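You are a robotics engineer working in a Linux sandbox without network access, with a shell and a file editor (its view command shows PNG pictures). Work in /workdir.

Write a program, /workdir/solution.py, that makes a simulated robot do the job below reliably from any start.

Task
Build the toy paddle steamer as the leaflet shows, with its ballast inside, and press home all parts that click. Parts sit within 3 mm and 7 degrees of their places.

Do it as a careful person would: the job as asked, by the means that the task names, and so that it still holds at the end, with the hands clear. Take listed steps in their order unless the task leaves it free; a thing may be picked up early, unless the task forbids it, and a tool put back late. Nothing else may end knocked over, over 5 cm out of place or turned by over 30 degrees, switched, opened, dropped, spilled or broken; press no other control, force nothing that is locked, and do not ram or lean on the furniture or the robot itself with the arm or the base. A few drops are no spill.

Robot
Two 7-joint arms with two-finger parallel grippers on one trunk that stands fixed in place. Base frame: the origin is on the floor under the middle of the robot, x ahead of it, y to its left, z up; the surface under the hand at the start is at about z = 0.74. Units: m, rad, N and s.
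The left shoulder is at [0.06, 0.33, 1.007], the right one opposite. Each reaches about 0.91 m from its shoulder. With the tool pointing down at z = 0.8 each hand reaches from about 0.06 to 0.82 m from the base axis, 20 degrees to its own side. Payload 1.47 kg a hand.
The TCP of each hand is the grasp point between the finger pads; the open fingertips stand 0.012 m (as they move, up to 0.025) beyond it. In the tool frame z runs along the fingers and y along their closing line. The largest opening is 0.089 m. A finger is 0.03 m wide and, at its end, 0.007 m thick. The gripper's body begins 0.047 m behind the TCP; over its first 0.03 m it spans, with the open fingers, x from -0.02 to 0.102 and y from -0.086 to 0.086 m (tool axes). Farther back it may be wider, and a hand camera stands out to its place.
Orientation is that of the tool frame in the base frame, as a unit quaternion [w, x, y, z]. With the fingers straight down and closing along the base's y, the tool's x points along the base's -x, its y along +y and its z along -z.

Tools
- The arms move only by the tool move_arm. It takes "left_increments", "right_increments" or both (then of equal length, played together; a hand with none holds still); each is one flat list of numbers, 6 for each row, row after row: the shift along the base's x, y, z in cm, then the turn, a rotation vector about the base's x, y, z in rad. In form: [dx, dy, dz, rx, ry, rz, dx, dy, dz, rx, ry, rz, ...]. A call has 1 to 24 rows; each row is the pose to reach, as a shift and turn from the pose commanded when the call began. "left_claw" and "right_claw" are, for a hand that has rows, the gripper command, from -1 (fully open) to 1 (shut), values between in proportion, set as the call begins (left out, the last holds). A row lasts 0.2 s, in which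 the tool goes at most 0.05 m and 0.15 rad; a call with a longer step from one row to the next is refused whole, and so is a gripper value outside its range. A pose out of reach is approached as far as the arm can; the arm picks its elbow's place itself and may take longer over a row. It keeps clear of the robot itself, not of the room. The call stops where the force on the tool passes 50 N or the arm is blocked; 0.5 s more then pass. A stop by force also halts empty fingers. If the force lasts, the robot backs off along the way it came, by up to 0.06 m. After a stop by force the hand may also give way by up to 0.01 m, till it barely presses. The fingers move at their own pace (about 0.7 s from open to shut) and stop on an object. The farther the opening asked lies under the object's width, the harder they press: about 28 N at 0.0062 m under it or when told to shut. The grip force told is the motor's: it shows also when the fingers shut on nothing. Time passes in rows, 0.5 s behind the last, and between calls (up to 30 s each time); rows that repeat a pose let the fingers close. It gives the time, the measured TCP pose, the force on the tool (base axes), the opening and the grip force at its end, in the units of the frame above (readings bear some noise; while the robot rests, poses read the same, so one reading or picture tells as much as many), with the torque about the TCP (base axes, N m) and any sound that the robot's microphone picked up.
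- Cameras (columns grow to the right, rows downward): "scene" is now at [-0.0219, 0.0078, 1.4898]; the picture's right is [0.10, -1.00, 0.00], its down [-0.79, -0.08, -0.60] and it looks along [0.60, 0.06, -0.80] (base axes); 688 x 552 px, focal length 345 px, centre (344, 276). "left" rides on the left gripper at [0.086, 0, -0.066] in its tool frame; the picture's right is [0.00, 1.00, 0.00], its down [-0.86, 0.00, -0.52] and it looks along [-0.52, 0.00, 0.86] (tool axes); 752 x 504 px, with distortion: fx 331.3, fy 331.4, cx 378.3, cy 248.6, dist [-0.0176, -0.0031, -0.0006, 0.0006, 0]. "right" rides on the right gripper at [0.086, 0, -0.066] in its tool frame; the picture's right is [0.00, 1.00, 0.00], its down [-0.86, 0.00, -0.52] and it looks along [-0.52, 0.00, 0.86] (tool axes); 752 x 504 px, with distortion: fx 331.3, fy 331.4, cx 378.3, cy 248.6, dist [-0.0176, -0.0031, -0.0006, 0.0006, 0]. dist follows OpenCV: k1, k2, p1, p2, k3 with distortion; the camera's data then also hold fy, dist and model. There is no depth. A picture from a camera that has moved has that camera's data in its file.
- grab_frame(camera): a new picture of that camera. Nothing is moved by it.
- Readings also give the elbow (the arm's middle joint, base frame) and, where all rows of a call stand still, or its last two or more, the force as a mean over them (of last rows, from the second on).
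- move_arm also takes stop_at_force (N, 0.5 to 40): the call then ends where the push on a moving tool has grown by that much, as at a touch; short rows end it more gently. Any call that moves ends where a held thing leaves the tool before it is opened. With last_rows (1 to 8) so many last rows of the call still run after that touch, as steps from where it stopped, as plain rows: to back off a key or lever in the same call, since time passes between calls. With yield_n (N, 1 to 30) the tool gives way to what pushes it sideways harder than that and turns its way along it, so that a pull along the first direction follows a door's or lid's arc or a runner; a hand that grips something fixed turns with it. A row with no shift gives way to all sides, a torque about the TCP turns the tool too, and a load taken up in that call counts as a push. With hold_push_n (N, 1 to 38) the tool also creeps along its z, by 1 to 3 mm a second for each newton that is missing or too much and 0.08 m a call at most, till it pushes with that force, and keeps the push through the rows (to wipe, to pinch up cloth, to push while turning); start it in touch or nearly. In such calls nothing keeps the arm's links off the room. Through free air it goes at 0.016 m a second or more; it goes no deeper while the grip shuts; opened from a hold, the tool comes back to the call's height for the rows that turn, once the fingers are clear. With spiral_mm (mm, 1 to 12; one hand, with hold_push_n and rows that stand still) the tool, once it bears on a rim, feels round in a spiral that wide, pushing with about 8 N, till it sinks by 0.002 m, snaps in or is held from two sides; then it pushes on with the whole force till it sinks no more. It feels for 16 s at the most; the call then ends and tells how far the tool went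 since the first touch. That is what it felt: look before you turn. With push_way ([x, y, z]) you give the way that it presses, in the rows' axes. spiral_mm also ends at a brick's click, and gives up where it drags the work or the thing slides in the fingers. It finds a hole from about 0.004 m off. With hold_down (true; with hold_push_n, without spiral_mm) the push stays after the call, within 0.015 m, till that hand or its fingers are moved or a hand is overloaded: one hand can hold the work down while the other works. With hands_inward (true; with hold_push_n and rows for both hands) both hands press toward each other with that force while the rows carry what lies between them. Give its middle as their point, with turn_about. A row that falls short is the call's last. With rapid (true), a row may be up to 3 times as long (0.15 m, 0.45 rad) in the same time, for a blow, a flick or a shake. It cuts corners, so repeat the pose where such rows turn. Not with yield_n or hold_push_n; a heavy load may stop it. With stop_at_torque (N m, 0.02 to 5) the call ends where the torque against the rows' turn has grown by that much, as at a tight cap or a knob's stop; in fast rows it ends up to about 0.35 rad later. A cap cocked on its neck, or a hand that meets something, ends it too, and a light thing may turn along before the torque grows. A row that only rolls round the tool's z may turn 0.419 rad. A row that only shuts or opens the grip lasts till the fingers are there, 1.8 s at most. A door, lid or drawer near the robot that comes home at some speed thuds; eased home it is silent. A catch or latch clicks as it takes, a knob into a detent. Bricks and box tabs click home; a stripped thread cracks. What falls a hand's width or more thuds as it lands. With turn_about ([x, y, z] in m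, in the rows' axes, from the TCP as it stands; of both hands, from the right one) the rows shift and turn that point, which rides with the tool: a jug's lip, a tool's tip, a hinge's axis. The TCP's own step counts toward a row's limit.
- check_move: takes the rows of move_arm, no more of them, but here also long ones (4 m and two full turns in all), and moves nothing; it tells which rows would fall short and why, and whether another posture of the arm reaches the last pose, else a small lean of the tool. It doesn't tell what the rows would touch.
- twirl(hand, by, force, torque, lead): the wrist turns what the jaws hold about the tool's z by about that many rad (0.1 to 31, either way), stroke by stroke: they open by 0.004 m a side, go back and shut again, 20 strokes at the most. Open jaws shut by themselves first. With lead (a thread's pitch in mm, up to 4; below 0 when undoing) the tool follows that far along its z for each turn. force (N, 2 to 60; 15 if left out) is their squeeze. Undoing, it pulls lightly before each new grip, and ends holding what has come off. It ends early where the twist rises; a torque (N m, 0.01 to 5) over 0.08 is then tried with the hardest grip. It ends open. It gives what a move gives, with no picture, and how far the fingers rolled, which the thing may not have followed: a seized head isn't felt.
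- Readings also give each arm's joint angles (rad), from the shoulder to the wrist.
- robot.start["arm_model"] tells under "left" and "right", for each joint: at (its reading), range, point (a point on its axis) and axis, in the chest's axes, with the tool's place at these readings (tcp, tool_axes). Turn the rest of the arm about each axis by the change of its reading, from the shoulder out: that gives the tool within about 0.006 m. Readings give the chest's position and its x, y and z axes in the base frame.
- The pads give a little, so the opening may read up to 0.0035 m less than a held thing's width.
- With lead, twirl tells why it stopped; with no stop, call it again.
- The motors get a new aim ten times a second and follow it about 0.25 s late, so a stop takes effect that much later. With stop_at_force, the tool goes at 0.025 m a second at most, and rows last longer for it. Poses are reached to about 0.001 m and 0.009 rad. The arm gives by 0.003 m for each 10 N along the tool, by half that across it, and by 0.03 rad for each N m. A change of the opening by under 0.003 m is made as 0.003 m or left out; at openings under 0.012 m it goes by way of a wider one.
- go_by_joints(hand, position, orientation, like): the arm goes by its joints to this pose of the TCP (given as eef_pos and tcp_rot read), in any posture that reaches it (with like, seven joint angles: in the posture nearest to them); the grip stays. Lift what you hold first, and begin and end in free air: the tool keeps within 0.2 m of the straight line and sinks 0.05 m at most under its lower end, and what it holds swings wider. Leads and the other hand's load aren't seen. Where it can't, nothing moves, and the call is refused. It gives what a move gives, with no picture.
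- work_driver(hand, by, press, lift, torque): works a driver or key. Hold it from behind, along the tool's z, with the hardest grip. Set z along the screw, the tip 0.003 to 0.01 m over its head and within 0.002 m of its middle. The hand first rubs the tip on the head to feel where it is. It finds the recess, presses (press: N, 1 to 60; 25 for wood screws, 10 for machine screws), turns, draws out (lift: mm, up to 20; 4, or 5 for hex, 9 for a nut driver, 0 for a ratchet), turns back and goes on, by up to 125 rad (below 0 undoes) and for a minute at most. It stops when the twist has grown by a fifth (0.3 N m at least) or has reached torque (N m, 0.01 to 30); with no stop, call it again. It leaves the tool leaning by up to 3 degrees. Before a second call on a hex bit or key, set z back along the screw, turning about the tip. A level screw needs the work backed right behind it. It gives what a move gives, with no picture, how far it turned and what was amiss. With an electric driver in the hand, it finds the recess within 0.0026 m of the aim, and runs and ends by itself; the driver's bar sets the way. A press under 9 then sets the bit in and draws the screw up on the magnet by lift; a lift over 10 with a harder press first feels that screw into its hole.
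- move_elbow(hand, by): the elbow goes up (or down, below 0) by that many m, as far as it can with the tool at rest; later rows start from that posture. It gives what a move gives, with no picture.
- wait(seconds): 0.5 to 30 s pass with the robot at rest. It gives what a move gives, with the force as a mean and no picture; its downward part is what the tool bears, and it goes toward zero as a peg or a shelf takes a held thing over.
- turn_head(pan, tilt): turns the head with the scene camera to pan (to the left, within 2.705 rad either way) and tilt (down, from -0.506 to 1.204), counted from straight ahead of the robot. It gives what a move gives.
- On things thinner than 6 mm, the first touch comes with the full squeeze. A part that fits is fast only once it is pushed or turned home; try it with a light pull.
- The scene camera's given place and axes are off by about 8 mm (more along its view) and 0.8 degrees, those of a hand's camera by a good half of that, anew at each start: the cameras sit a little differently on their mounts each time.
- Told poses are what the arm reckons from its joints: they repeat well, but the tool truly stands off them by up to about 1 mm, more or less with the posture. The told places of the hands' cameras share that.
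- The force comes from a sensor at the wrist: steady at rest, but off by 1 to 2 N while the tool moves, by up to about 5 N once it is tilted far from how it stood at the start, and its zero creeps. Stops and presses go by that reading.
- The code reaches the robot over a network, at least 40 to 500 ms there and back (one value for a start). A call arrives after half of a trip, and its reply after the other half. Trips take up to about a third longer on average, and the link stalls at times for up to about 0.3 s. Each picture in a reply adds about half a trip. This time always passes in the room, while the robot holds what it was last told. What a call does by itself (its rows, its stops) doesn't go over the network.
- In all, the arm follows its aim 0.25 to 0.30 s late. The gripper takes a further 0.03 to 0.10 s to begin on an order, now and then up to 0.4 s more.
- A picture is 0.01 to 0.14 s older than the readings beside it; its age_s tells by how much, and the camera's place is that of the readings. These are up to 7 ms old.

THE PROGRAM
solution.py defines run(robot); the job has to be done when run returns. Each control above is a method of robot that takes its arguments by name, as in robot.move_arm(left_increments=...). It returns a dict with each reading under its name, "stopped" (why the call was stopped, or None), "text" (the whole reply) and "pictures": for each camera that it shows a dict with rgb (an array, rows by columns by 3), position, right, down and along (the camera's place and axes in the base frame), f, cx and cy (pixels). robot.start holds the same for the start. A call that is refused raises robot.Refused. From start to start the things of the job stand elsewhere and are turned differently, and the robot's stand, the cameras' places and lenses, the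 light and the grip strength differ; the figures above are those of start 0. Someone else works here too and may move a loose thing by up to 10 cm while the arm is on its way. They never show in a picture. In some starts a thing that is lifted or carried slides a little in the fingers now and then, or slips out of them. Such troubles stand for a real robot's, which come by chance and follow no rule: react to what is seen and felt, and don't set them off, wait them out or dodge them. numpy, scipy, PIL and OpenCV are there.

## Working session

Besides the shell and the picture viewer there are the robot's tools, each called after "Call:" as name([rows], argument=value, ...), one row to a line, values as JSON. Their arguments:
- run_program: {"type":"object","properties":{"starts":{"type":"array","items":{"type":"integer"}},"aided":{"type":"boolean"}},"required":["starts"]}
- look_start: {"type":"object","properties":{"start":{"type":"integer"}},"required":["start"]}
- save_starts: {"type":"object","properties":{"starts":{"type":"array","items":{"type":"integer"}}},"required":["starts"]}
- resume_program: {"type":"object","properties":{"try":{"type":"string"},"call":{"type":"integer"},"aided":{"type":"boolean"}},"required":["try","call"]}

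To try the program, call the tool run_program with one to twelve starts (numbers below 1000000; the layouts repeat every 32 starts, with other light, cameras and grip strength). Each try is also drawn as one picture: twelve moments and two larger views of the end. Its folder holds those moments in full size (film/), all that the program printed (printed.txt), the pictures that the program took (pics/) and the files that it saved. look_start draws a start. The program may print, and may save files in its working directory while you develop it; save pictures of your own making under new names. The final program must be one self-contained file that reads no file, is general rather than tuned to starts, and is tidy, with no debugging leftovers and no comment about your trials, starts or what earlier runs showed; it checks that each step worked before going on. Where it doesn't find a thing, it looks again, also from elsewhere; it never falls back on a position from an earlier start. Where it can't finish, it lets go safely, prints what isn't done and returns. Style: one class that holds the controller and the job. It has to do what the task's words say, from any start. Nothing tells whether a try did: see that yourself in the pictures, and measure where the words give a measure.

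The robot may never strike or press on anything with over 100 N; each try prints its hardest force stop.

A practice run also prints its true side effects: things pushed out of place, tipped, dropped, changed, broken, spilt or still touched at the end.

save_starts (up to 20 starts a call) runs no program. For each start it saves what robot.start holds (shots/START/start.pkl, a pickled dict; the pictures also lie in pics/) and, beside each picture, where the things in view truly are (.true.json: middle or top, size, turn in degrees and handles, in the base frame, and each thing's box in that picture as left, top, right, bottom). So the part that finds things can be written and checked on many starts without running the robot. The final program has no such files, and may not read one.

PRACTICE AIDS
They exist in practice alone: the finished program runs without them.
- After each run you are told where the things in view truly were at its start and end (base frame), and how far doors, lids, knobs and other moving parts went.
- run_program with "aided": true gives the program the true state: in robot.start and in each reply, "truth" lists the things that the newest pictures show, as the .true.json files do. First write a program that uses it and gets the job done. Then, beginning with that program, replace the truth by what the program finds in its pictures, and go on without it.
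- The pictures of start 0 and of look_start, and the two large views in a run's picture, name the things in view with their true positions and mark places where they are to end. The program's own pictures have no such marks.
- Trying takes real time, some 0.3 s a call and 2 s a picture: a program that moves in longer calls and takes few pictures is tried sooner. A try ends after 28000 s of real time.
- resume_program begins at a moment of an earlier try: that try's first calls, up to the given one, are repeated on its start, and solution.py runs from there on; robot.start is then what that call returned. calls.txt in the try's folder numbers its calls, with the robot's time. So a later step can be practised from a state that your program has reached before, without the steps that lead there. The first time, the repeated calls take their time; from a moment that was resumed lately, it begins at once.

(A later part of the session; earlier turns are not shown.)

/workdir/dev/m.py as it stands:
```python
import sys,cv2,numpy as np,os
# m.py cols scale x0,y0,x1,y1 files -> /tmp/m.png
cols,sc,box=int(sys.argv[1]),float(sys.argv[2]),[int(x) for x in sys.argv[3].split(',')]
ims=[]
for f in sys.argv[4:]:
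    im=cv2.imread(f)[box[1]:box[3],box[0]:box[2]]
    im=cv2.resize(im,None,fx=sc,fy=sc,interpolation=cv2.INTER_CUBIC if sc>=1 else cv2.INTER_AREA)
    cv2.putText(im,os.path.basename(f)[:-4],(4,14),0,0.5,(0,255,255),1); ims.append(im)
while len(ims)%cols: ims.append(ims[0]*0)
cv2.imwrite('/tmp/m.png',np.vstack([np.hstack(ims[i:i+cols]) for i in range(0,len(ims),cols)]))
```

```bash
cd /workdir && for s in 1 3; do echo START $s; grep -v "^  boat\|^  held\|  picked\|snap$" runs/009_start$s/log.txt | sed 's/ clock.*//; s/stopped in row . ([a-z]* hand): //; s/ open .*//' | cut -c1-190; done
```

```text
START 1
errors [-3.9 -2.2  3.4 -6.7 -2.  -0.7  0.1 -0.2 -0.9  0.1] [-4.6 -1.  -6.6 -0.3 -9.1  6.5  0.6 -0.3 -0.3 -0.2]
  things deck:0.83 sun deck:0.81 wheel:0.68 cabin:0.85 wheelhouse:0.85 roof:0.76 ring:0.72 lamp:0.80 funnel:0.77 funnel:0.78 mast:0.77 ballast:0.74 band:0.82 band:0.66 barrel:0.78 barrel:0.6
== [51] ballast -> ballast right cost 2.5 w50 tilt 0/0 at [667.  -7.]
Setback: the ballast is not where it was.
  things deck:0.71 sun deck:0.00 wheel:0.00 cabin:0.45 wheelhouse:0.68 roof:0.83 ring:0.45 lamp:0.87 funnel:0.00 funnel:0.84 mast:0.00 band:0.00 band:0.83 barrel:0.74 barrel:0.87 ballast:0.6
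== [65] ballast -> (0, 0) left cost 9.3 w50 tilt 30/60 at [316. 145.]
Setback: the ballast is not where it was.
  things deck:0.83 sun deck:0.80 wheel:0.72 cabin:0.88 wheelhouse:0.82 roof:0.73 ring:0.73 lamp:0.75 funnel:0.77 funnel:0.83 mast:0.80 band:0.83 band:0.76 barrel:0.61 barrel:0.67 ballast:0.8
== [115] ballast -> ballast right cost 3.9 w50 tilt 10/10 at [727. -47.]
  [130] F4 stop [ 0.3  0.2  1.1  0.1  0.1 -0. ] f [ 0.3 -0.1  0.5]
  seated [-0.2 -0.4 -0.2  0.1 -0.9 -0.3] 0.88 no click
== [133] wheel -> paddle wheel left cost 1.3 w27.6 tilt 20/20 at [388. 228.]
  [147] F4 free [0.7 0.1 0.5 0.1 0.1 0. ] f [ 0.1 -0.3 -0.8]
  seated [ 0.4 -0.2 -0.2 11.5 -1.3 -0.1] 0.85 no click
== [150] deck -> main deck left cost 2.6 w40 tilt 0/0 at [701. 356.]
  [164] F4 stop [ 0.1 -0.3  2.   0.2 -0.2 -0.2] f [ 0.2 -0.1 -0.1]
  push grip CLICK 5/2@1.9 11/2@1.8 15/4@0.8 0/0@0.9
  seated [ 0.  -0.1  0.2  0.2 -0.1 -0. ] 0.87 CLICK
== [171] cabin -> long cabin left cost 1.4 w47.2 tilt 20/20 at [491. 350.]
  [186] F4 stop [ 0.1 -0.1  1.6  0.   0.2  0. ] f [ 0.5 -0.1  0.7]
  push grip CLICK 6/2@1.5 13/3@1.4 18/4@1.3 22/4@0.9 26/4@-0.0 1/1@0.2
  seated [ 0.  -0.2  0.2  0.  -0.1 -0. ] 0.99 CLICK
== [195] sun deck -> sun deck left cost 1.6 w54 tilt 0/0 at [462. 470.]
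  [209] F4 stop [-0.  -0.   1.3  0.2 -0.   0.2] f [ 0.6 -0.2  0.5]
  push grip none 5/1@1.0 12/3@0.9 16/4@0.9 23/5@0.8 23/3@0.7 25/2@0.5 26/2@0.4 2/0@0.8
  seated [ 0.   0.   1.1  0.4 -0.  -0.4] 0.86 no click
      [232] move_arm the held thing left the tool 
  push TIPS CLICK 6/1@2.0 11/2@1.7 16/4@1.6 22/4@1.5 26/4@1.3 30/5@0.4 2/2@0.7
== [233] funnel -> aft funnel right cost 4.4 w21.1 tilt 20/70 at [ 443. -339.]
  [248] F4 stop [ 0.5  0.3 11.  -0.1  0.3  0.1] f [ 0.5 -0.3  0.6]
  push grip CLICK 1/1@0.4
  seated [ 0.1 -0.2  0.   0.3  0.5  0. ] 0.83 CLICK
== [253] funnel -> (90, 0) right cost 5.7 w21.1 tilt 0/0 at [405.  65.]
  [267] F3 stop [-0.2  0.4  2.1  0.2  0.1 -0. ] f [ 0.1 -0.3  0.5]
== [269] funnel -> fore funnel left cost 3.9 w21.1 tilt 20/70 at [ 515. -215.]
  [285] F4 stop [ 0.2 -0.2  1.5  0.1 -0.  -0.1] f [1.4 0.3 1.5]
  push grip CLICK 6/1@1.2 13/1@0.0 1/1@0.1
  seated [ 0.   0.1  0.1  0.2 -0.1  0. ] 0.95 CLICK
== [291] band -> aft band right cost 1.1 w23.6 tilt 0/0 at [ 516. -323.]
  [307] F4 stop [ 0.4  0.2 17.6 -0.2  0.3 -0.2] f [-0.1 -0.8  0.7]
      [308] spiral it sank and bears again, or is held from two sides 
  push grip none 6/2@-2.1 1/1@-1.9
  seated [ 0.1  0.1 -0.4  0.2 -0.4  0. ] 0.77 no click
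      [330] move_arm the arm was blocked (hand on something outside) 
  push TIPS none 5/1@0.2 9/2@-0.0 13/4@-0.0 16/3@-0.1 21/4@-0.3 23/4@-0.4 28/4@-0.3 31/3@-0.4 36/4@-0.2 39/4@-0.3 44/4@-0.4 4/3@0.3 4/2@0.4
      [332] move_arm the held thing left the tool 
== [332] band -> fore band right cost 1.1 w23.6 tilt 0/0 at [618. -81.]
  [348] F4 free [ 0.1  0.2 -0.5  0.1 -0.  -0.1] f [-0.9 -1.4  3.6]
  push grip none 9/4@-0.8 12/4@-1.0 16/3@-1.1 21/6@-1.2 23/4@-1.9 22/1@-5.1 2/1@-4.9
  seated [ 0.1  0.  -0.2  0.  -0.4  0. ] 0.75 no click
      [375] move_arm the arm was blocked (hand on something outside) 
      [376] move_arm the held thing left the tool 
  push TIPS none 6/1@0.5 10/3@0.4 13/1@0.3 18/4@0.1 21/4@0.0 25/4@-0.1 28/2@0.0 32/3@-0.1 37/4@-0.2 40/5@-1.1 45/4@-0.3 6/2@0.8 1/0@0.9
== [377] wheelhouse -> wheelhouse left cost 1.2 w36 tilt 10/10 at [621. 239.]
  [392] F4 stop [ 0.4 -0.3  1.  -0.1 -0.1  0.2] f [ 0.4 -0.1  0.2]
  push grip CLICK 5/1@0.9 11/3@0.7 16/4@0.7 22/4@0.5 23/3@-0.4 1/0@-0.3
  seated [-0.1 -0.  -0.   0.1 -0.2  0.2] 1.00 CLICK
== [401] roof -> roof right cost 2.2 w42 tilt 10/10 at [ 630. -139.]
  [415] F4 stop [ 0.5  0.3  2.6 -0.2 -0.2 -0.1] f [-0.3 -0.4  0.8]
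  push grip none 5/3@2.6 10/3@2.5 14/4@2.4 19/4@2.4 23/4@2.4 25/4@2.4 26/2@2.4 26/2@2.4 26/1@2.3 2/1@2.4
  seated [-0.3 -0.   0.4 -0.1 -0.4 -0.3] 0.51 no click
      [445] move_arm the arm was blocked 
  push TIPS none 5/1@7.5 10/3@7.4 14/2@7.3 19/5@7.2 23/5@7.1 27/5@7.0 31/4@6.8 34/4@6.7 40/6@6.6 42/4@6.5 47/6@6.4 4/2@7.1 4/2@7.1
== [447] ring -> life ring right cost 2.4 w33.2 tilt 0/0 at [ 439. -131.]
Setback: the ring is not where it was.
  things ring:0.75 lamp:0.80 mast:0.00 barrel:0.85 barrel:0.79 missing {} hull [531.7  48.2] -99 reach [551.1]
== [460] ring -> life ring right cost 2.4 w33.2 tilt 0/0 at [ 439. -132.]
  [475] F4 stop [ 0.  -0.2 12.7 -0.1  0.  -0. ] f [-0.4 -0.1  0.7]
  push grip none 15/6@-2.0 11/6@-1.7
  seated [-0.2  0.1 -0.2 -0.1  0.  -0. ] 0.87 no click
      [485] move_arm the force on the tool passed its limit at 50 N (the readings are from after the stop) 
  push TIPS none 6/3@0.1 10/3@0.1 18/6@-0.0 17/4@-0.1 27/8@-0.4 30/6@-0.5 37/5@-0.3 42/6@-0.3 46/6@-0.4 48/5@-0.4 48/3@-0.4 50/2@-0.5 3/1@0.5
      [500] move_arm the held thing left the tool 
== [500] barrel -> port barrel right cost 4.8 w18 tilt 10/80 at [ 549. -140.]
  [515] F4 stop [-0.  -0.4  5.1 -0.1 -0.2  0.1] f [-0.6 -0.9  1.3]
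  push grip CLICK 2/1@-0.2
  seated [-0.1 -0.1 -0.  -0.2 -0.1  0. ] 0.92 CLICK
== [520] barrel -> (20, 0) left cost 7.1 w18 tilt 10/60 at [445. -61.]
  [535] F3 free [ 0.3 -0.1  1.6  0.   0.1  0.3] f [0.4 0.7 2.4]
== [537] barrel -> starboard barrel right cost 2.0 w18 tilt 0/0 at [647. -82.]
  [553] F4 stop [ 0.2  0.1  5.3 -0.2  0.2  0. ] f [-0.1 -0.1  0.5]
  push grip CLICK 1/0@-0.2
  seated [-0.1  0.  -0.   0.1 -0.   0. ] 0.78 CLICK
== [558] mast -> mast right cost 0.0 w12.4 tilt 0/0 at [ 660. -325.]
  [572] F4 free [ 0.1 -0.2 -0.8 -0.2 -0.1  0.2] f [-1.4 -1.   3.9]
  push grip none 9/4@-0.9 16/6@-1.0 19/6@-1.0 24/6@-1.0 26/5@-1.1 29/5@-1.0 30/4@-1.1 1/1@-0.9
  seated [ 0.2 -0.1 -0.  -0.  -0.1 -0. ] 0.70 no click
      [599] move_arm the force on the tool passed its limit at 52 N (the readings are from after the stop) 
  push TIPS none 7/1@-0.5 12/1@-0.7 17/3@-0.8 21/3@-0.9 27/4@-0.9 31/4@-1.0 37/5@-1.0 41/6@-1.1 45/5@-1.1 49/5@-1.2 4/2@-0.5 5/2@-0.4
== [601] lamp -> mast lamp left cost 1.2 w16 tilt 0/0 at [383. -62.]
  [615] F4 stop [ 0.5 -1.1  6.1 -0.1  0.1 -0.1] f [ 0.5 -0.3 -0.4]
  [623] F4 stop [-0.4  1.   5.1  0.3  0.3  0.2] f [ 0.5 -0.2 -0.4]
      [624] spiral it sank and bears again, or is held from two sides 
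  push grip none 5/1@-1.9 9/0@-2.1 2/0@-1.7
  seated [ 0.   0.2  0.2 -0.1 -0.1 -0. ] 0.85 no click
  push TIPS CLICK 5/0@0.1 8/0@-0.2 12/1@-0.3 16/0@-0.5 20/0@-1.7 1/0@-0.6
end 643 1243.0 1862 done 17
START 3
errors [ 1.   6.4 -1.6 -6.6  1.5 -4.1  9.8  1.4  2.5 -0.6] [ 0.2 -0.5 -5.4  0.7  4.2 -3.5 -5.   0.4  0.2  0.5]
  things deck:0.92 sun deck:0.79 wheel:0.71 cabin:0.86 wheelhouse:0.84 roof:0.82 ring:0.78 lamp:0.92 funnel:0.80 funnel:0.76 mast:0.81 ballast:0.84 band:0.86 band:0.85 barrel:0.80 barrel:0.8
== [50] hull -> (0, 0) left cost 1.6 w80 tilt 10/10 at [614.  43.]
  [63] F3 stop [ 0.1 -0.3  4.  -0.1 -0.1  0.1] f [-0.5 -0.1  0.8]
== [65] ballast -> ballast left cost 2.2 w50 tilt 0/0 at [ 463. -209.]
  [80] F4 stop [-0.  -0.3  8.1  0.   0.1  0.1] f [-0.1 -0.1 -0.2]
      [81] spiral it sank and bears again, or is held from two sides 
  seated [-0.2 -0.  -0.3  0.  -0.8 -0.2] 0.88 no click
== [84] wheel -> paddle wheel right cost 1.4 w27.6 tilt 10/10 at [410. 186.]
  [99] F4 free [-0.7  0.1  0.7 -0.2  0.1 -0. ] f [ 0.1 -0.5 -0.8]
  seated [-0.   0.4 -0.2 -0.2 -0.1  0.2] 0.92 no click
== [102] deck -> main deck left cost 3.9 w40 tilt 0/0 at [710. 324.]
  [116] F4 stop [ 0.4  0.2  2.3 -0.2 -0.3 -0.2] f [-0.7  0.3  0.6]
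  push grip none 4/1@2.1 10/4@2.2 14/4@2.1 18/4@2.1 24/5@2.0 23/2@1.8 27/4@1.8 0/0@2.4
  seated [-0.1  0.1  1.1 -0.4 -0.  -0.1] 0.89 no click
      [141] move_arm the held thing left the tool 
  push TIPS CLICK 4/1@0.4 10/4@0.2 15/4@0.1 20/4@0.1 24/5@0.0 28/6@-0.4 34/9@-1.1 2/0@-0.8
== [142] cabin -> long cabin left cost 1.5 w47.2 tilt 10/10 at [541. 325.]
  [156] F4 stop [ 0.4 -0.   1.9 -0.1 -0.   0.2] f [-0.8  0.   0.6]
  push grip CLICK 4/2@1.7 10/3@1.6 14/4@1.4 19/4@1.3 23/6@0.4 0/1@0.6
  seated [-0.  -0.   0.3 -0.  -0.1  0. ] 0.98 CLICK
== [165] sun deck -> sun deck left cost 2.7 w54 tilt 10/10 at [412. 417.]
  [179] F4 stop [ 0.3 -0.1  1.6  0.3 -0.1  0. ] f [-0.1 -0.3 -0.6]
  push grip none 4/2@1.4 9/4@1.4 13/3@1.3 18/4@1.0 20/2@0.8 23/3@0.6 24/2@0.5 24/1@0.4 24/1@0.4 25/1@0.3 -0/0@0.7
  seated [-0.   0.   1.  -0.6 -0.  -0.1] 0.83 no click
      [207] move_arm the held thing left the tool 
  push TIPS CLICK 3/1@1.4 9/3@1.6 13/3@1.5 18/5@1.4 22/4@1.2 26/4@0.6 30/6@0.2 -0/0@0.4
== [208] funnel -> aft funnel right cost 3.1 w21.1 tilt 10/80 at [ 396. -390.]
  [223] F4 stop [-0.1  0.3  0.9 -0.1 -0.  -0.1] f [ 0.9 -0.9 -0.1]
  push grip CLICK 4/2@0.6 9/3@-0.4 0/1@-0.3
  seated [ 0.  -0.1 -0.1 -0.3 -0.1  0. ] 0.96 CLICK
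== [229] funnel -> fore funnel right cost 5.2 w21.1 tilt 20/70 at [ 576. -323.]
  [246] F4 free [ 0.2  0.4 -0.1 -0.1 -0.1 -0.1] f [-0.6  0.3  3.5]
  push grip CLICK 9/1@-0.6 13/4@-1.4 1/0@-1.3
  seated [ 0.  -0.   0.1 -0.1  0.  -0. ] 0.96 CLICK
== [252] band -> fore band right cost 1.1 w23.6 tilt 0/0 at [ 423. -485.]
  [268] F4 free [ 0.3 -0.3  0.3 -0.  -0.2  0.1] f [ 0.6 -0.6  4.4]
  push grip none 10/3@0.3 14/4@0.3 17/2@0.3 22/4@0.1 25/5@-0.2 20/1@-6.5 2/0@-6.3
  seated [ 0.3 -0.2  0.2 -0.2 -0.3  0. ] 0.84 no click
      [294] move_arm the arm was blocked (hand on something outside) 
  push TIPS none 6/1@-0.0 11/3@-0.2 15/1@0.1 19/3@0.4 24/3@0.3 28/5@0.2 30/3@0.2 35/3@0.1 39/5@-0.0 44/5@-0.0 4/2@0.6 3/2@0.6
      [296] move_arm the held thing left the tool 
== [296] band -> aft band right cost 1.2 w23.6 tilt 0/0 at [ 671. -288.]
  [311] F4 free [ 0.2 -0.1 -0.2 -0.2  0.   0.1] f [-0.4 -0.4  3.6]
  push grip none 8/2@-0.6 12/1@-0.7 16/3@-0.7 22/6@-0.8 22/3@-2.4 0/1@-2.2
  seated [ 0.3 -0.1  0.2  0.5  0.3 -0. ] 0.88 no click
      [336] move_arm the arm was blocked (hand on something outside) 
  push TIPS none 8/2@0.2 12/2@0.1 17/4@-0.2 20/4@-0.3 25/4@-0.0 28/4@-0.1 33/4@-0.1 36/4@-0.2 40/5@-0.2 44/5@-0.3 3/1@0.9 4/1@0.8
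      [338] move_arm the held thing left the tool 
== [338] wheelhouse -> wheelhouse right cost 1.2 w36 tilt 10/10 at [ 463. -293.]
  [353] F4 stop [0.4 0.3 1.9 0.2 0.2 0.2] f [ 0.4 -0.1  0.5]
  push grip none 6/1@1.7 9/1@1.7 13/4@1.6 18/4@1.5 22/3@1.5 25/2@1.4 25/1@1.4 25/0@1.4 26/0@1.4 2/0@1.9
  seated [ 0.  -0.1  0.8 -0.2 -0.2 -0.6] 0.98 no click
      [379] move_arm the held thing left the tool 
  push TIPS CLICK 4/0@1.6 9/0@1.5 13/3@1.3 18/3@1.5 21/3@1.4 26/4@1.2 28/3@0.2 2/1@0.5
== [380] roof -> roof right cost 2.1 w42 tilt 0/0 at [ 463. -105.]
  [394] F4 stop [ 0.2  0.5  2.9 -0.1 -0.1  0.1] f [0.2 0.7 0.5]
  push grip CLICK 4/0@2.8 9/1@2.6 13/3@2.4 17/4@1.5 0/0@1.7
  seated [-0.2 -0.   0.6 -0.4 -0.6 -0.2] 0.93 CLICK
== [402] ring -> life ring right cost 2.9 w33.2 tilt 0/0 at [692. -97.]
  [417] F4 free [ 0.1  0.3 -0.5  0.2  0.1  0.1] f [-0.4 -0.3  2.9]
  push grip none 7/2@-0.5 11/3@-0.6 15/3@-0.6 20/6@-0.7 22/4@-0.7 25/2@-0.7 28/2@-0.7 29/3@-0.7 0/1@-0.4
  seated [-0.1  0.2 -0.5 -0.2  0.1 -0. ] 0.78 no click
      [445] move_arm the arm was blocked 
  push TIPS none 8/3@0.3 10/3@0.3 15/4@0.1 19/4@-0.0 22/5@-0.1 27/5@-0.3 29/3@-0.3 33/3@-0.2 37/4@-0.1 41/4@-0.5 4/1@0.8 4/1@0.8
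      [447] move_arm the held thing left the tool 
== [447] barrel -> starboard barrel left cost 4.9 w18 tilt 10/80 at [422.  93.]
  [463] F4 stop [-0.4 -0.6  3.8 -0.3 -0.2  0. ] f [-0.9 -1.8 -1.4]
  push grip CLICK 23/3@-0.8 2/4@-4.1 7/4@-5.0
  seated [-0.   0.  -0.2 -0.3 -0.3 -0. ] 0.91 CLICK
== [470] barrel -> port barrel right cost 5.8 w18 tilt 10/80 at [ 533. -394.]
  [487] F4 stop [-0.3  0.5  5.   0.  -0.1 -0.1] f [-0.5  0.3  1.3]
      [488] spiral it sank and bears again, or is held from two sides 
  push grip none 2/0@-4.1
  seated [ 0.2 -0.   0.6  0.   0.2  0. ] 0.36 no click
  push TIPS none 5/1@-2.4 4/1@-7.9 4/0@-7.9
== [501] mast -> mast right cost 0.0 w12.4 tilt 10/10 at [ 699. -349.]
  [517] F4 stop [ 0.4 -0.5  0.2  0.2 -0.   0.2] f [0.1 0.3 0.6]
  push grip none 4/1@0.1 8/2@0.1 12/4@-0.2 15/2@-0.3 19/3@-0.3 23/2@-0.4 25/3@-0.5 24/1@-0.5 25/1@-0.5 26/0@-0.5 2/0@-0.1
  seated [ 0.2  0.  -0.1 -0.2  0.5  0. ] 0.78 no click
  push TIPS none 4/1@-1.3 13/2@-1.2 15/3@-1.3 19/3@-1.4 23/4@-1.6 29/6@-1.7 34/6@-2.1 37/4@-2.1 42/4@-2.2 47/5@-2.3 48/4@-2.3 47/2@-2.1 48/3@-2.1 2/1@-1.2
== [553] lamp -> mast lamp left cost 1.2 w16 tilt 0/0 at [ 513. -160.]
  [568] F4 stop [ 0.3 -0.3  0.5  0.  -0.1 -0.2] f [-0.7 -1.2  0.9]
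  push grip CLICK 6/1@0.1 9/1@-0.2 13/2@-0.8 17/2@-1.2 20/1@-2.0 1/2@-2.1
  seated [-0.1 -0.  -0.1  0.  -0.1  0. ] 0.91 CLICK
end 578 1094.0 1643 done 17
```

```bash
cd /workdir && ls runs/009_start[1345]/*ERR*.jpg runs/009_start2/*ERR*.jpg runs/009_start[13]/*roof*.jpg | sed 's/runs.009_//' | tr '\n' ' '; grep -B8 -A1 "Setback: the boat" runs/009_start2/log.txt | cut -c1-150 | head -50;  grep -B12 -A3 "Setback: the boat" runs/009_start5/log.txt | cut -c1-150 | head -30
```

```text
start1/v0056_ERR_pick.jpg start1/v0070_ERR_pick.jpg start1/v0405_pick_roof.jpg start1/v0411_sight_roof.jpg start1/v0413_sight_roof.jpg start1/v0428_seated_roof.jpg start1/v0431_press_roof.jpg start1/v0451_ERR_pick.jpg start2/v0090_ERR_pick.jpg start2/v0378_ERR_sight.jpg start2/v0380_ERR_sight.jpg start2/v0409_ERR_sight.jpg start2/v0411_ERR_sight.jpg start2/v0434_ERR_pick.jpg start2/v0454_ERR_sight.jpg start2/v0456_ERR_sight.jpg start2/v0483_ERR_sight.jpg start2/v0485_ERR_sight.jpg start3/v0384_pick_roof.jpg start3/v0390_sight_roof.jpg start3/v0392_sight_roof.jpg start3/v0402_seated_roof.jpg start4/v0383_ERR_pick.jpg start4/v0397_ERR_pick.jpg start4/v0411_ERR_pick.jpg start4/v0425_ERR_pick.jpg start4/v0439_ERR_pick.jpg start5/v0172_ERR_sight.jpg start5/v0174_ERR_sight.jpg start5/v0200_ERR_sight.jpg start5/v0202_ERR_sight.jpg start5/v0228_ERR_sight.jpg start5/v0230_ERR_sight.jpg start5/v0256_ERR_sight.jpg start5/v0258_ERR_sight.jpg start5/v0284_ERR_sight.jpg start5/v0286_ERR_sight.jpg start5/v0312_ERR_sight.jpg start5/v0314_ERR_sight.jpg   held [-1.1 -0.   0.9  0.1  8.2 -0.1] 0.95 other 0.97 [-1.1  0.9  8.1]
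  boat [ 0.5 -0.2  0.5  0.5 -0.1 -0. ] 0.78
  [366] F4 stop [  3.1 -12.9   5.6  -0.8  -0.3  -6.6] f [-0.1  0.3  0.7] open 0.0 [ 0.3  0.9 -0.3  1.3 -1. ]
  held [-1.6 -0.   1.6  0.1 -0.9 -0.1] 0.95 other 0.96 [-1.6  1.6 -0.9]
  boat [-4.9  2.2 -0.4  0.   0.  -1.9] 0.8
  [374] F4 stop [-22.4  -6.9   5.4  -0.6   0.3   0.9] f [0.  0.4 0.8] open 0.0 [ 0.3  1.1 -0.2  1.2 -1.1]
  held [-5.5  0.   3.1 -0.1  0.4  0.1] 0.98 other 0.98 [-5.5  3.1  0.4]
  boat [0. 0. 0. 0. 0. 0.] 0.11
Setback: the boat is not where it was.
  held [ 0.3  0.   0.3 -0.1  0.1  0.1] 1.04 other 0.94 [ 0.2  0.3 -0.1]
  [385] F3 stop [-16.4  -8.6   0.   -1.   -0.1   1.1] f [0.1 0.3 0.2] open 0.0 [ 0.4  1.1 -0.4  1.1 -2.2]
  boat [0. 0. 0. 0. 0. 0.] 0.28
  things lamp:0.00 mast:0.00 barrel:0.75 ring:0.51 roof:0.88 barrel:0.86 missing {} hull [604.5  99.8] -73 reach [642.8]
== [397] roof -> roof right cost 6.9 w42 tilt 50/50 at [ 708. -143.] clock 761.5 real 1072
  picked [-0.2 -0.5  0.3] score 0.83 open 0.0 [ 0.1  1.7 -1.5  0.7  2.1]
  held [-0.6 -0.1  3.7  0.   7.6  0. ] 0.78 other 0.88 [-0.6  3.7  7.5]
  boat [0. 0. 0. 0. 0. 0.] 0.14
Setback: the boat is not where it was.
  held [ 0.3  0.   0.3 -0.1  0.2  0.1] 0.96 other 0.95 [ 4.5 -1.4  5.1]
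--
== [429] roof -> roof right cost 2.5 w42 tilt 10/10 at [669. -60.] clock 830.4 real 1137
Setback: the roof is not where it was.
  boat [0. 0. 0. 0. 0. 0.] 0.14
  things lamp:0.81 mast:0.00 barrel:0.74 ring:0.80 barrel:0.82 roof:0.81 missing {} hull [604.5  99.8] -73 reach [642.8]
== [443] roof -> roof right cost 2.5 w42 tilt 10/10 at [669. -59.] clock 863.5 real 1163
  picked [ 1.5 -0.7  0.4] score 0.52 open 0.0 [ 0.3  1.5 -0.2  0.7 -0.3]
  held [-1.9 -0.   6.5  0.   8.7 -0. ] 0.50 other 0.83 [-1.9  6.5  8.7]
  boat [0. 0. 0. 0. 0. 0.] 0.09
Setback: the boat is not where it was.
  held [ 0.1 -0.1 -0.7  0.1 -9.4 -0.1] 0.48 other 0.85 [ 0.1 -0.7 -9.3]
  [461] F3 free [ 0.1 -0.8  0.1  0.2 -0.  -0.2] f [-0.3  0.2 -0.2] open 0.0 [ 0.2  1.5 -0.1  0.7 -0.4]
  boat [0. 0. 0. 0. 0. 0.] 0.17
  things lamp:0.83 mast:0.00 barrel:0.75 ring:0.79 barrel:0.78 roof:0.86 missing {} hull [604.5  99.8] -73 reach [642.8]
== [472] roof -> roof right cost 2.5 w42 tilt 10/10 at [670. -61.] clock 922.1 real 1220
  picked [4.  1.7 0.4] score 0.63 open 0.0 [ 0.3  1.5 -0.2  0.7 -0.3]
  held [-2.9 -0.   4.1  0.   0.2 -0. ] 0.46 other 0.89 [-2.9  4.1  0.2]
  boat [0. 0. 0. 0. 0. 0.] 0.09
Setback: the boat is not where it was.
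Giving up: the boat is not where it was.
  boat [-1.  -1.  -0.2  0.3  0.   0. ] 0.81
  [138] F4 stop [ 0.8 -0.   1.4  0.2 -0.1 -0. ] f [ 0.5 -0.3  0.8] open -0.4 [ 0.4  1.5 -0.4  1.1 -0.6]
  push grip none 5/1@1.2 11/2@1.1 15/3@1.0 21/3@0.9 25/4@0.4 24/2@0.4 25/2@0.3 26/0@0.2 3/0@1.5
  boat [ 0.3 -0.1  0.3 -0.1 -0.1 -0.3] 0.77
  seated [-0.1  0.   0.4  0.4 -0.1  0. ] 0.92 no click
  boat [ 0.2 -0.1  0.2 -0.1 -0.   0.1] 0.79
      [160] move_arm stopped in row 1 (left hand): the held thing left the tool 
  push TIPS none 5/2@1.1 11/2@0.8 15/3@0.4 18/5@-0.8 3/1@-9.5 3/1@-9.9
== [162] sun deck -> sun deck left cost 1.6 w54 tilt 0/0 at [449. 356.] clock 355.5 real 445
  picked [ 0.6 -0.2  0. ] score 0.81 open 0.0 [ 0.2  2.5 -0.   0.5  0.6]
  held [-0.3  0.9  0.2  0.  -0.2 -0.1] 0.90 other 0.81 [-0.3  0.3 -0.2]
  boat [0. 0. 0. 0. 0. 0.] 0.19
Setback: the boat is not where it was.
  held [ 0.3 -0.3 -0.2  0.1 -0.   0.1] 0.96 other 0.87 [ 0.4 -0.3 -0. ]
  [179] F3 stop [-0.   0.1  1.9 -0.  -0.   0.2] f [0.3 0.  0.8] open 0.0 [ 0.1  2.5 -0.1  0.4  0.6]
  boat [0. 0. 0. 0. 0. 0.] None
  things sun deck:0.75 wheelhouse:0.00 roof:0.00 ring:0.00 lamp:0.00 funnel:0.00 funnel:0.00 mast:0.00 band:0.00 band:0.00 barrel:0.00 barrel:0.00 mis
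== [190] sun deck -> sun deck left cost 1.6 w54 tilt 0/0 at [449. 357.] clock 412.5 real 497
  picked [ 0.4 -0.4 -0.1] score 0.80 open -0.5 [ 0.1  2.5 -0.   0.5  0.6]
  held [-0.3  0.8  0.   0.1  0.1  0.1] 0.91 other 0.82 [-0.5  0.2 -0. ]
  boat [0. 0. 0. 0. 0. 0.] 0.17
Setback: the boat is not where it was.
  held [ 0.1 -0.5  0.2  0.1 -0.2 -0.1] 0.98 other 0.88 [ 0.1  0.2 -0.2]
  [207] F3 stop [ 0.6 -0.   1.9  0.   0.1  0.3] f [-0.3  0.   1.9] open -0.5 [ 0.1  2.5 -0.   0.4  0.6]
  boat [0. 0. 0. 0. 0. 0.] None
  things sun deck:0.70 wheelhouse:0.00 roof:0.00 ring:0.00 lamp:0.00 funnel:0.00 funnel:0.00 mast:0.00 band:0.00 band:0.00 barrel:0.00 barrel:0.00 mis
== [218] sun deck -> sun deck left cost 1.6 w54 tilt 0/0 at [450. 357.] clock 469.4 real 550
  picked [ 0.4 -0.3 -0. ] score 0.84 open 0.0 [ 0.1  2.5 -0.   0.5  0.6]
  held [-0.5  0.8  0.1  0.  -0.2  0.1] 0.88 other 0.78 [-0.6  0.2 -0.3]
  boat [0. 0. 0. 0. 0. 0.] 0.16
```

```bash
cd /workdir && python dev/m.py 3 0.55 280,100,1240,850 runs/009_start1/v0405_pick_roof.jpg runs/009_start1/v0411_sight_roof.jpg runs/009_start1/v0431_press_roof.jpg runs/009_start3/v0392_sight_roof.jpg runs/009_start3/v0402_seated_roof.jpg runs/009_start4/v0383_ERR_pick.jpg runs/009_start1/v0451_ERR_pick.jpg runs/009_start5/v0172_ERR_sight.jpg runs/009_start2/v0378_ERR_sight.jpg; grep -B12 -m1 "\[366\]" runs/009_start2/log.txt | cut -c1-150
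```

```text
  [327] F4 stop [ 0.5 -0.   0.8  0.   0.1 -0.1] f [-0.1 -0.5  0.9] open 0.0 [ 0.3  1.5 -0.3  1.2 -0.6]
  push grip none 5/2@0.7 11/2@0.6 16/4@0.5 20/4@0.4 24/3@0.3 26/4@0.2 2/1@1.2
  boat [ 0.8 -0.4  0.2 -0.3  0.1 -0. ] 0.82
  seated [0.2 0.  0.6 0.1 0.1 0.1] 0.99 no click
  boat [-0.2 -0.1 -0.1  0.1 -0.  -0.1] 0.84
      [349] move_arm  snap
      [350] move_arm stopped in row 3 (left hand): the held thing left the tool 
  push TIPS CLICK 4/2@1.3 10/3@1.1 16/4@1.4 19/3@1.1 23/3@0.9 27/4@0.6 31/5@-0.3 2/1@0.5
== [351] roof -> roof right cost 2.7 w42 tilt 10/10 at [ 733. -137.] clock 646.0 real 891
  picked [-0.4 -0.8 -1. ] score 0.89 open 0.0 [ 0.1  1.2 -0.2  0.9  1. ]
  held [-1.1 -0.   0.9  0.1  8.2 -0.1] 0.95 other 0.97 [-1.1  0.9  8.1]
  boat [ 0.5 -0.2  0.5  0.5 -0.1 -0. ] 0.78
  [366] F4 stop [  3.1 -12.9   5.6  -0.8  -0.3  -6.6] f [-0.1  0.3  0.7] open 0.0 [ 0.3  0.9 -0.3  1.3 -1. ]
```

View /tmp/m.png

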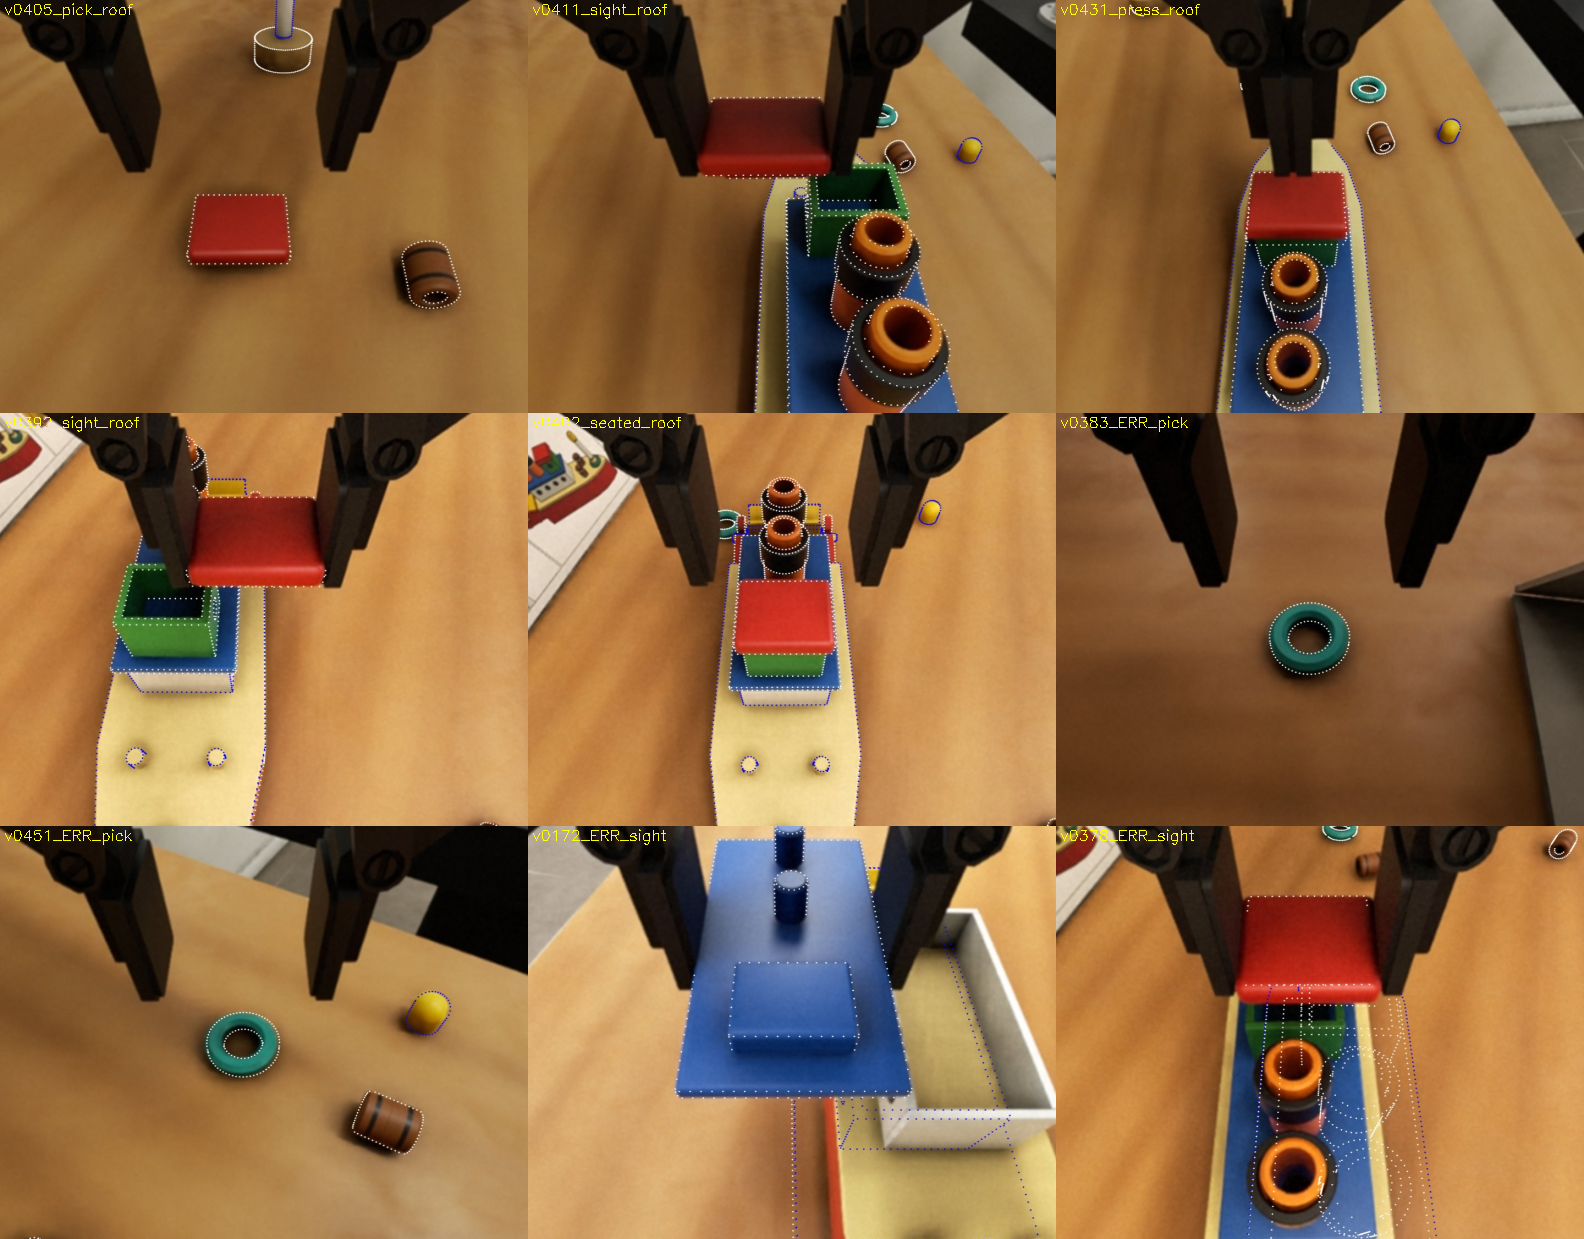

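```bash
cd /workdir && ls runs/009_start[013]/*barrel*.jpg | sed 's/runs.009_//' | tr '\n' ' '; python dev/m.py 3 0.55 280,0,1240,750 runs/009_start3/v0459_sight*.jpg runs/009_start3/v0470_seated*.jpg runs/009_start3/v0483_sight*.jpg runs/009_start3/v0492_seated*.jpg runs/009_start1/v0511_sight*.jpg runs/009_start1/v0520_seated*.jpg;  grep -A22 -m1 "barrel -> " runs/009_start0/log.txt | cut -c1-170
```

```text
start0/v0440_pick_barrel.jpg start0/v0456_pick_barrel.jpg start0/v0463_sight_starboard_barrel.jpg start0/v0465_sight_starboard_barrel.jpg start0/v0471_sight_starboard_barrel.jpg start0/v0473_sight_starboard_barrel.jpg start0/v0479_sight_starboard_barrel.jpg start0/v0481_sight_starboard_barrel.jpg start0/v0508_pick_barrel.jpg start0/v0515_sight_starboard_barrel.jpg start0/v0517_sight_starboard_barrel.jpg start0/v0523_sight_starboard_barrel.jpg start0/v0525_sight_starboard_barrel.jpg start0/v0531_sight_starboard_barrel.jpg start0/v0533_sight_starboard_barrel.jpg start0/v0560_pick_barrel.jpg start0/v0567_sight_starboard_barrel.jpg start0/v0569_sight_starboard_barrel.jpg start0/v0575_sight_starboard_barrel.jpg start0/v0577_sight_starboard_barrel.jpg start0/v0583_sight_starboard_barrel.jpg start0/v0585_sight_starboard_barrel.jpg start0/v0612_pick_barrel.jpg start0/v0619_sight_starboard_barrel.jpg start0/v0621_sight_starboard_barrel.jpg start0/v0627_sight_starboard_barrel.jpg start0/v0629_sight_starboard_barrel.jpg start0/v0635_sight_starboard_barrel.jpg start0/v0637_sight_starboard_barrel.jpg start1/v0504_pick_barrel.jpg start1/v0511_sight_port_barrel.jpg start1/v0513_sight_port_barrel.jpg start1/v0520_seated_port_barrel.jpg start1/v0526_pick_barrel.jpg start1/v0543_pick_barrel.jpg start1/v0549_sight_starboard_barrel.jpg start1/v0551_sight_starboard_barrel.jpg start1/v0558_seated_starboard_barrel.jpg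 start3/v0453_pick_barrel.jpg start3/v0459_sight_starboard_barrel.jpg start3/v0461_sight_starboard_barrel.jpg start3/v0470_seated_starboard_barrel.jpg start3/v0476_pick_barrel.jpg start3/v0483_sight_port_barrel.jpg start3/v0485_sight_port_barrel.jpg start3/v0492_seated_port_barrel.jpg start3/v0495_press_port_barrel.jpg == [436] barrel -> (90, 0) right cost 6.3 w18 tilt 0/0 at [ 483. -319.] clock 930.9 real 1318
  picked [1.3 1.1 1.7] score 0.47 open -0.4 [ 0.1  2.4 -0.   0.5 -0.1]
  held [ 0.1  0.2 -5.9  0.  11.1  0. ] 0.50 other 0.75 [ 0.1 -5.9 11. ]
  [448] F3 stop [ 0.1 -0.2  7.5  0.   0.1  0. ] f [-0.2 -0.1 -0.1] open -0.4 [ 0.4  1.7 -0.3  1.   0.1]
== [450] barrel -> starboard barrel left cost 4.8 w18 tilt 10/80 at [380. 100.] clock 973.9 real 1368
  picked [-3.7 -2.2  0.7] score 0.84 open -0.4 [ 0.5  2.5 -0.4  0.6 -1. ]
  held [-0.3 -0.1 -0.   0.   0.1  0. ] 1.04 other 0.98 [-2.9  1.5 -4.4]
  boat [1.1 1.8 0.3 0.  0.2 0.5] 0.76
  [467] F4 stop [ 0.4  0.1 10.5  0.1  0.1 -0. ] f [-0.3 -0.3  0.7] open -0.4 [ 0.   1.5 -1.3  1.5  2.5]
  held [-0.2  0.  -0.1 -0.  -0.  -0. ] 0.93 other 0.91 [-1.5  0.8 -1.3]
  boat [ 0.1 -0.1  0.2 -0.1 -0.   0.1] 0.74
  [475] F4 stop [0.6 1.9 9.9 0.2 0.1 1.1] f [-0.4 -0.3  1.1] open -0.4 [-0.   1.5 -1.3  1.5  2.5]
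  held [ 0.2  0.2  0.1 -0.   0.  -0. ] 1.08 other 1.00 [-0.7  0.6 -1.3]
  boat [ 0.3 -0.1 -0.2  0.  -0.   0. ] 0.73
  [483] F4 stop [ 0.9  2.7 10.2  0.3  0.   0.8] f [-0.3 -0.3  1.4] open -0.4 [-0.1  1.5 -1.3  1.5  2.5]
Setback: the starboard barrel does not go into its seat.
  held [ 0.1 -0.2  0.2  0.   0.1  0. ] 1.10 other 1.00 [-0.4  0.6 -0.2]
  [491] F3 stop [-0.1  3.   2.2  0.  -0.9 -0.5] f [0.  0.2 0.4] open -0.4 [ 0.4  2.5 -0.5  0.6 -1. ]
  boat [-0.3 -0.5 -0.4  0.1 -0.   0.1] 0.77
  things lamp:0.87 mast:0.00 barrel:0.79 barrel:0.00 missing {} hull [575.9  18.7] -95 reach [578.1]
== [503] barrel -> starboard barrel left cost 5.3 w18 tilt 10/80 at [377. 100.] clock 1140.3 real 1722
  picked [0.1 0.2 0.8] score 0.90 open -0.4 [ 0.5  2.5 -0.4  0.6 -1. ]
  held [-0.4  0.1 -0.2 -0.  -0.  -0. ] 0.95 other 0.90 [ 1.1 -1.   2.8]
```

```bash
cd /workdir && python dev/m.py 3 0.55 280,0,1240,750 runs/009_start3/v0459_sight*.jpg runs/009_start3/v0483_sight*.jpg runs/009_start3/v0492_seated*.jpg runs/009_start1/v0511_sight*.jpg runs/009_start1/v0520_seated*.jpg runs/009_start0/v0440*.jpg runs/009_start0/v0456*.jpg runs/009_start0/v0463*.jpg runs/009_start0/v0465*.jpg
```

```text
(no output)
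```

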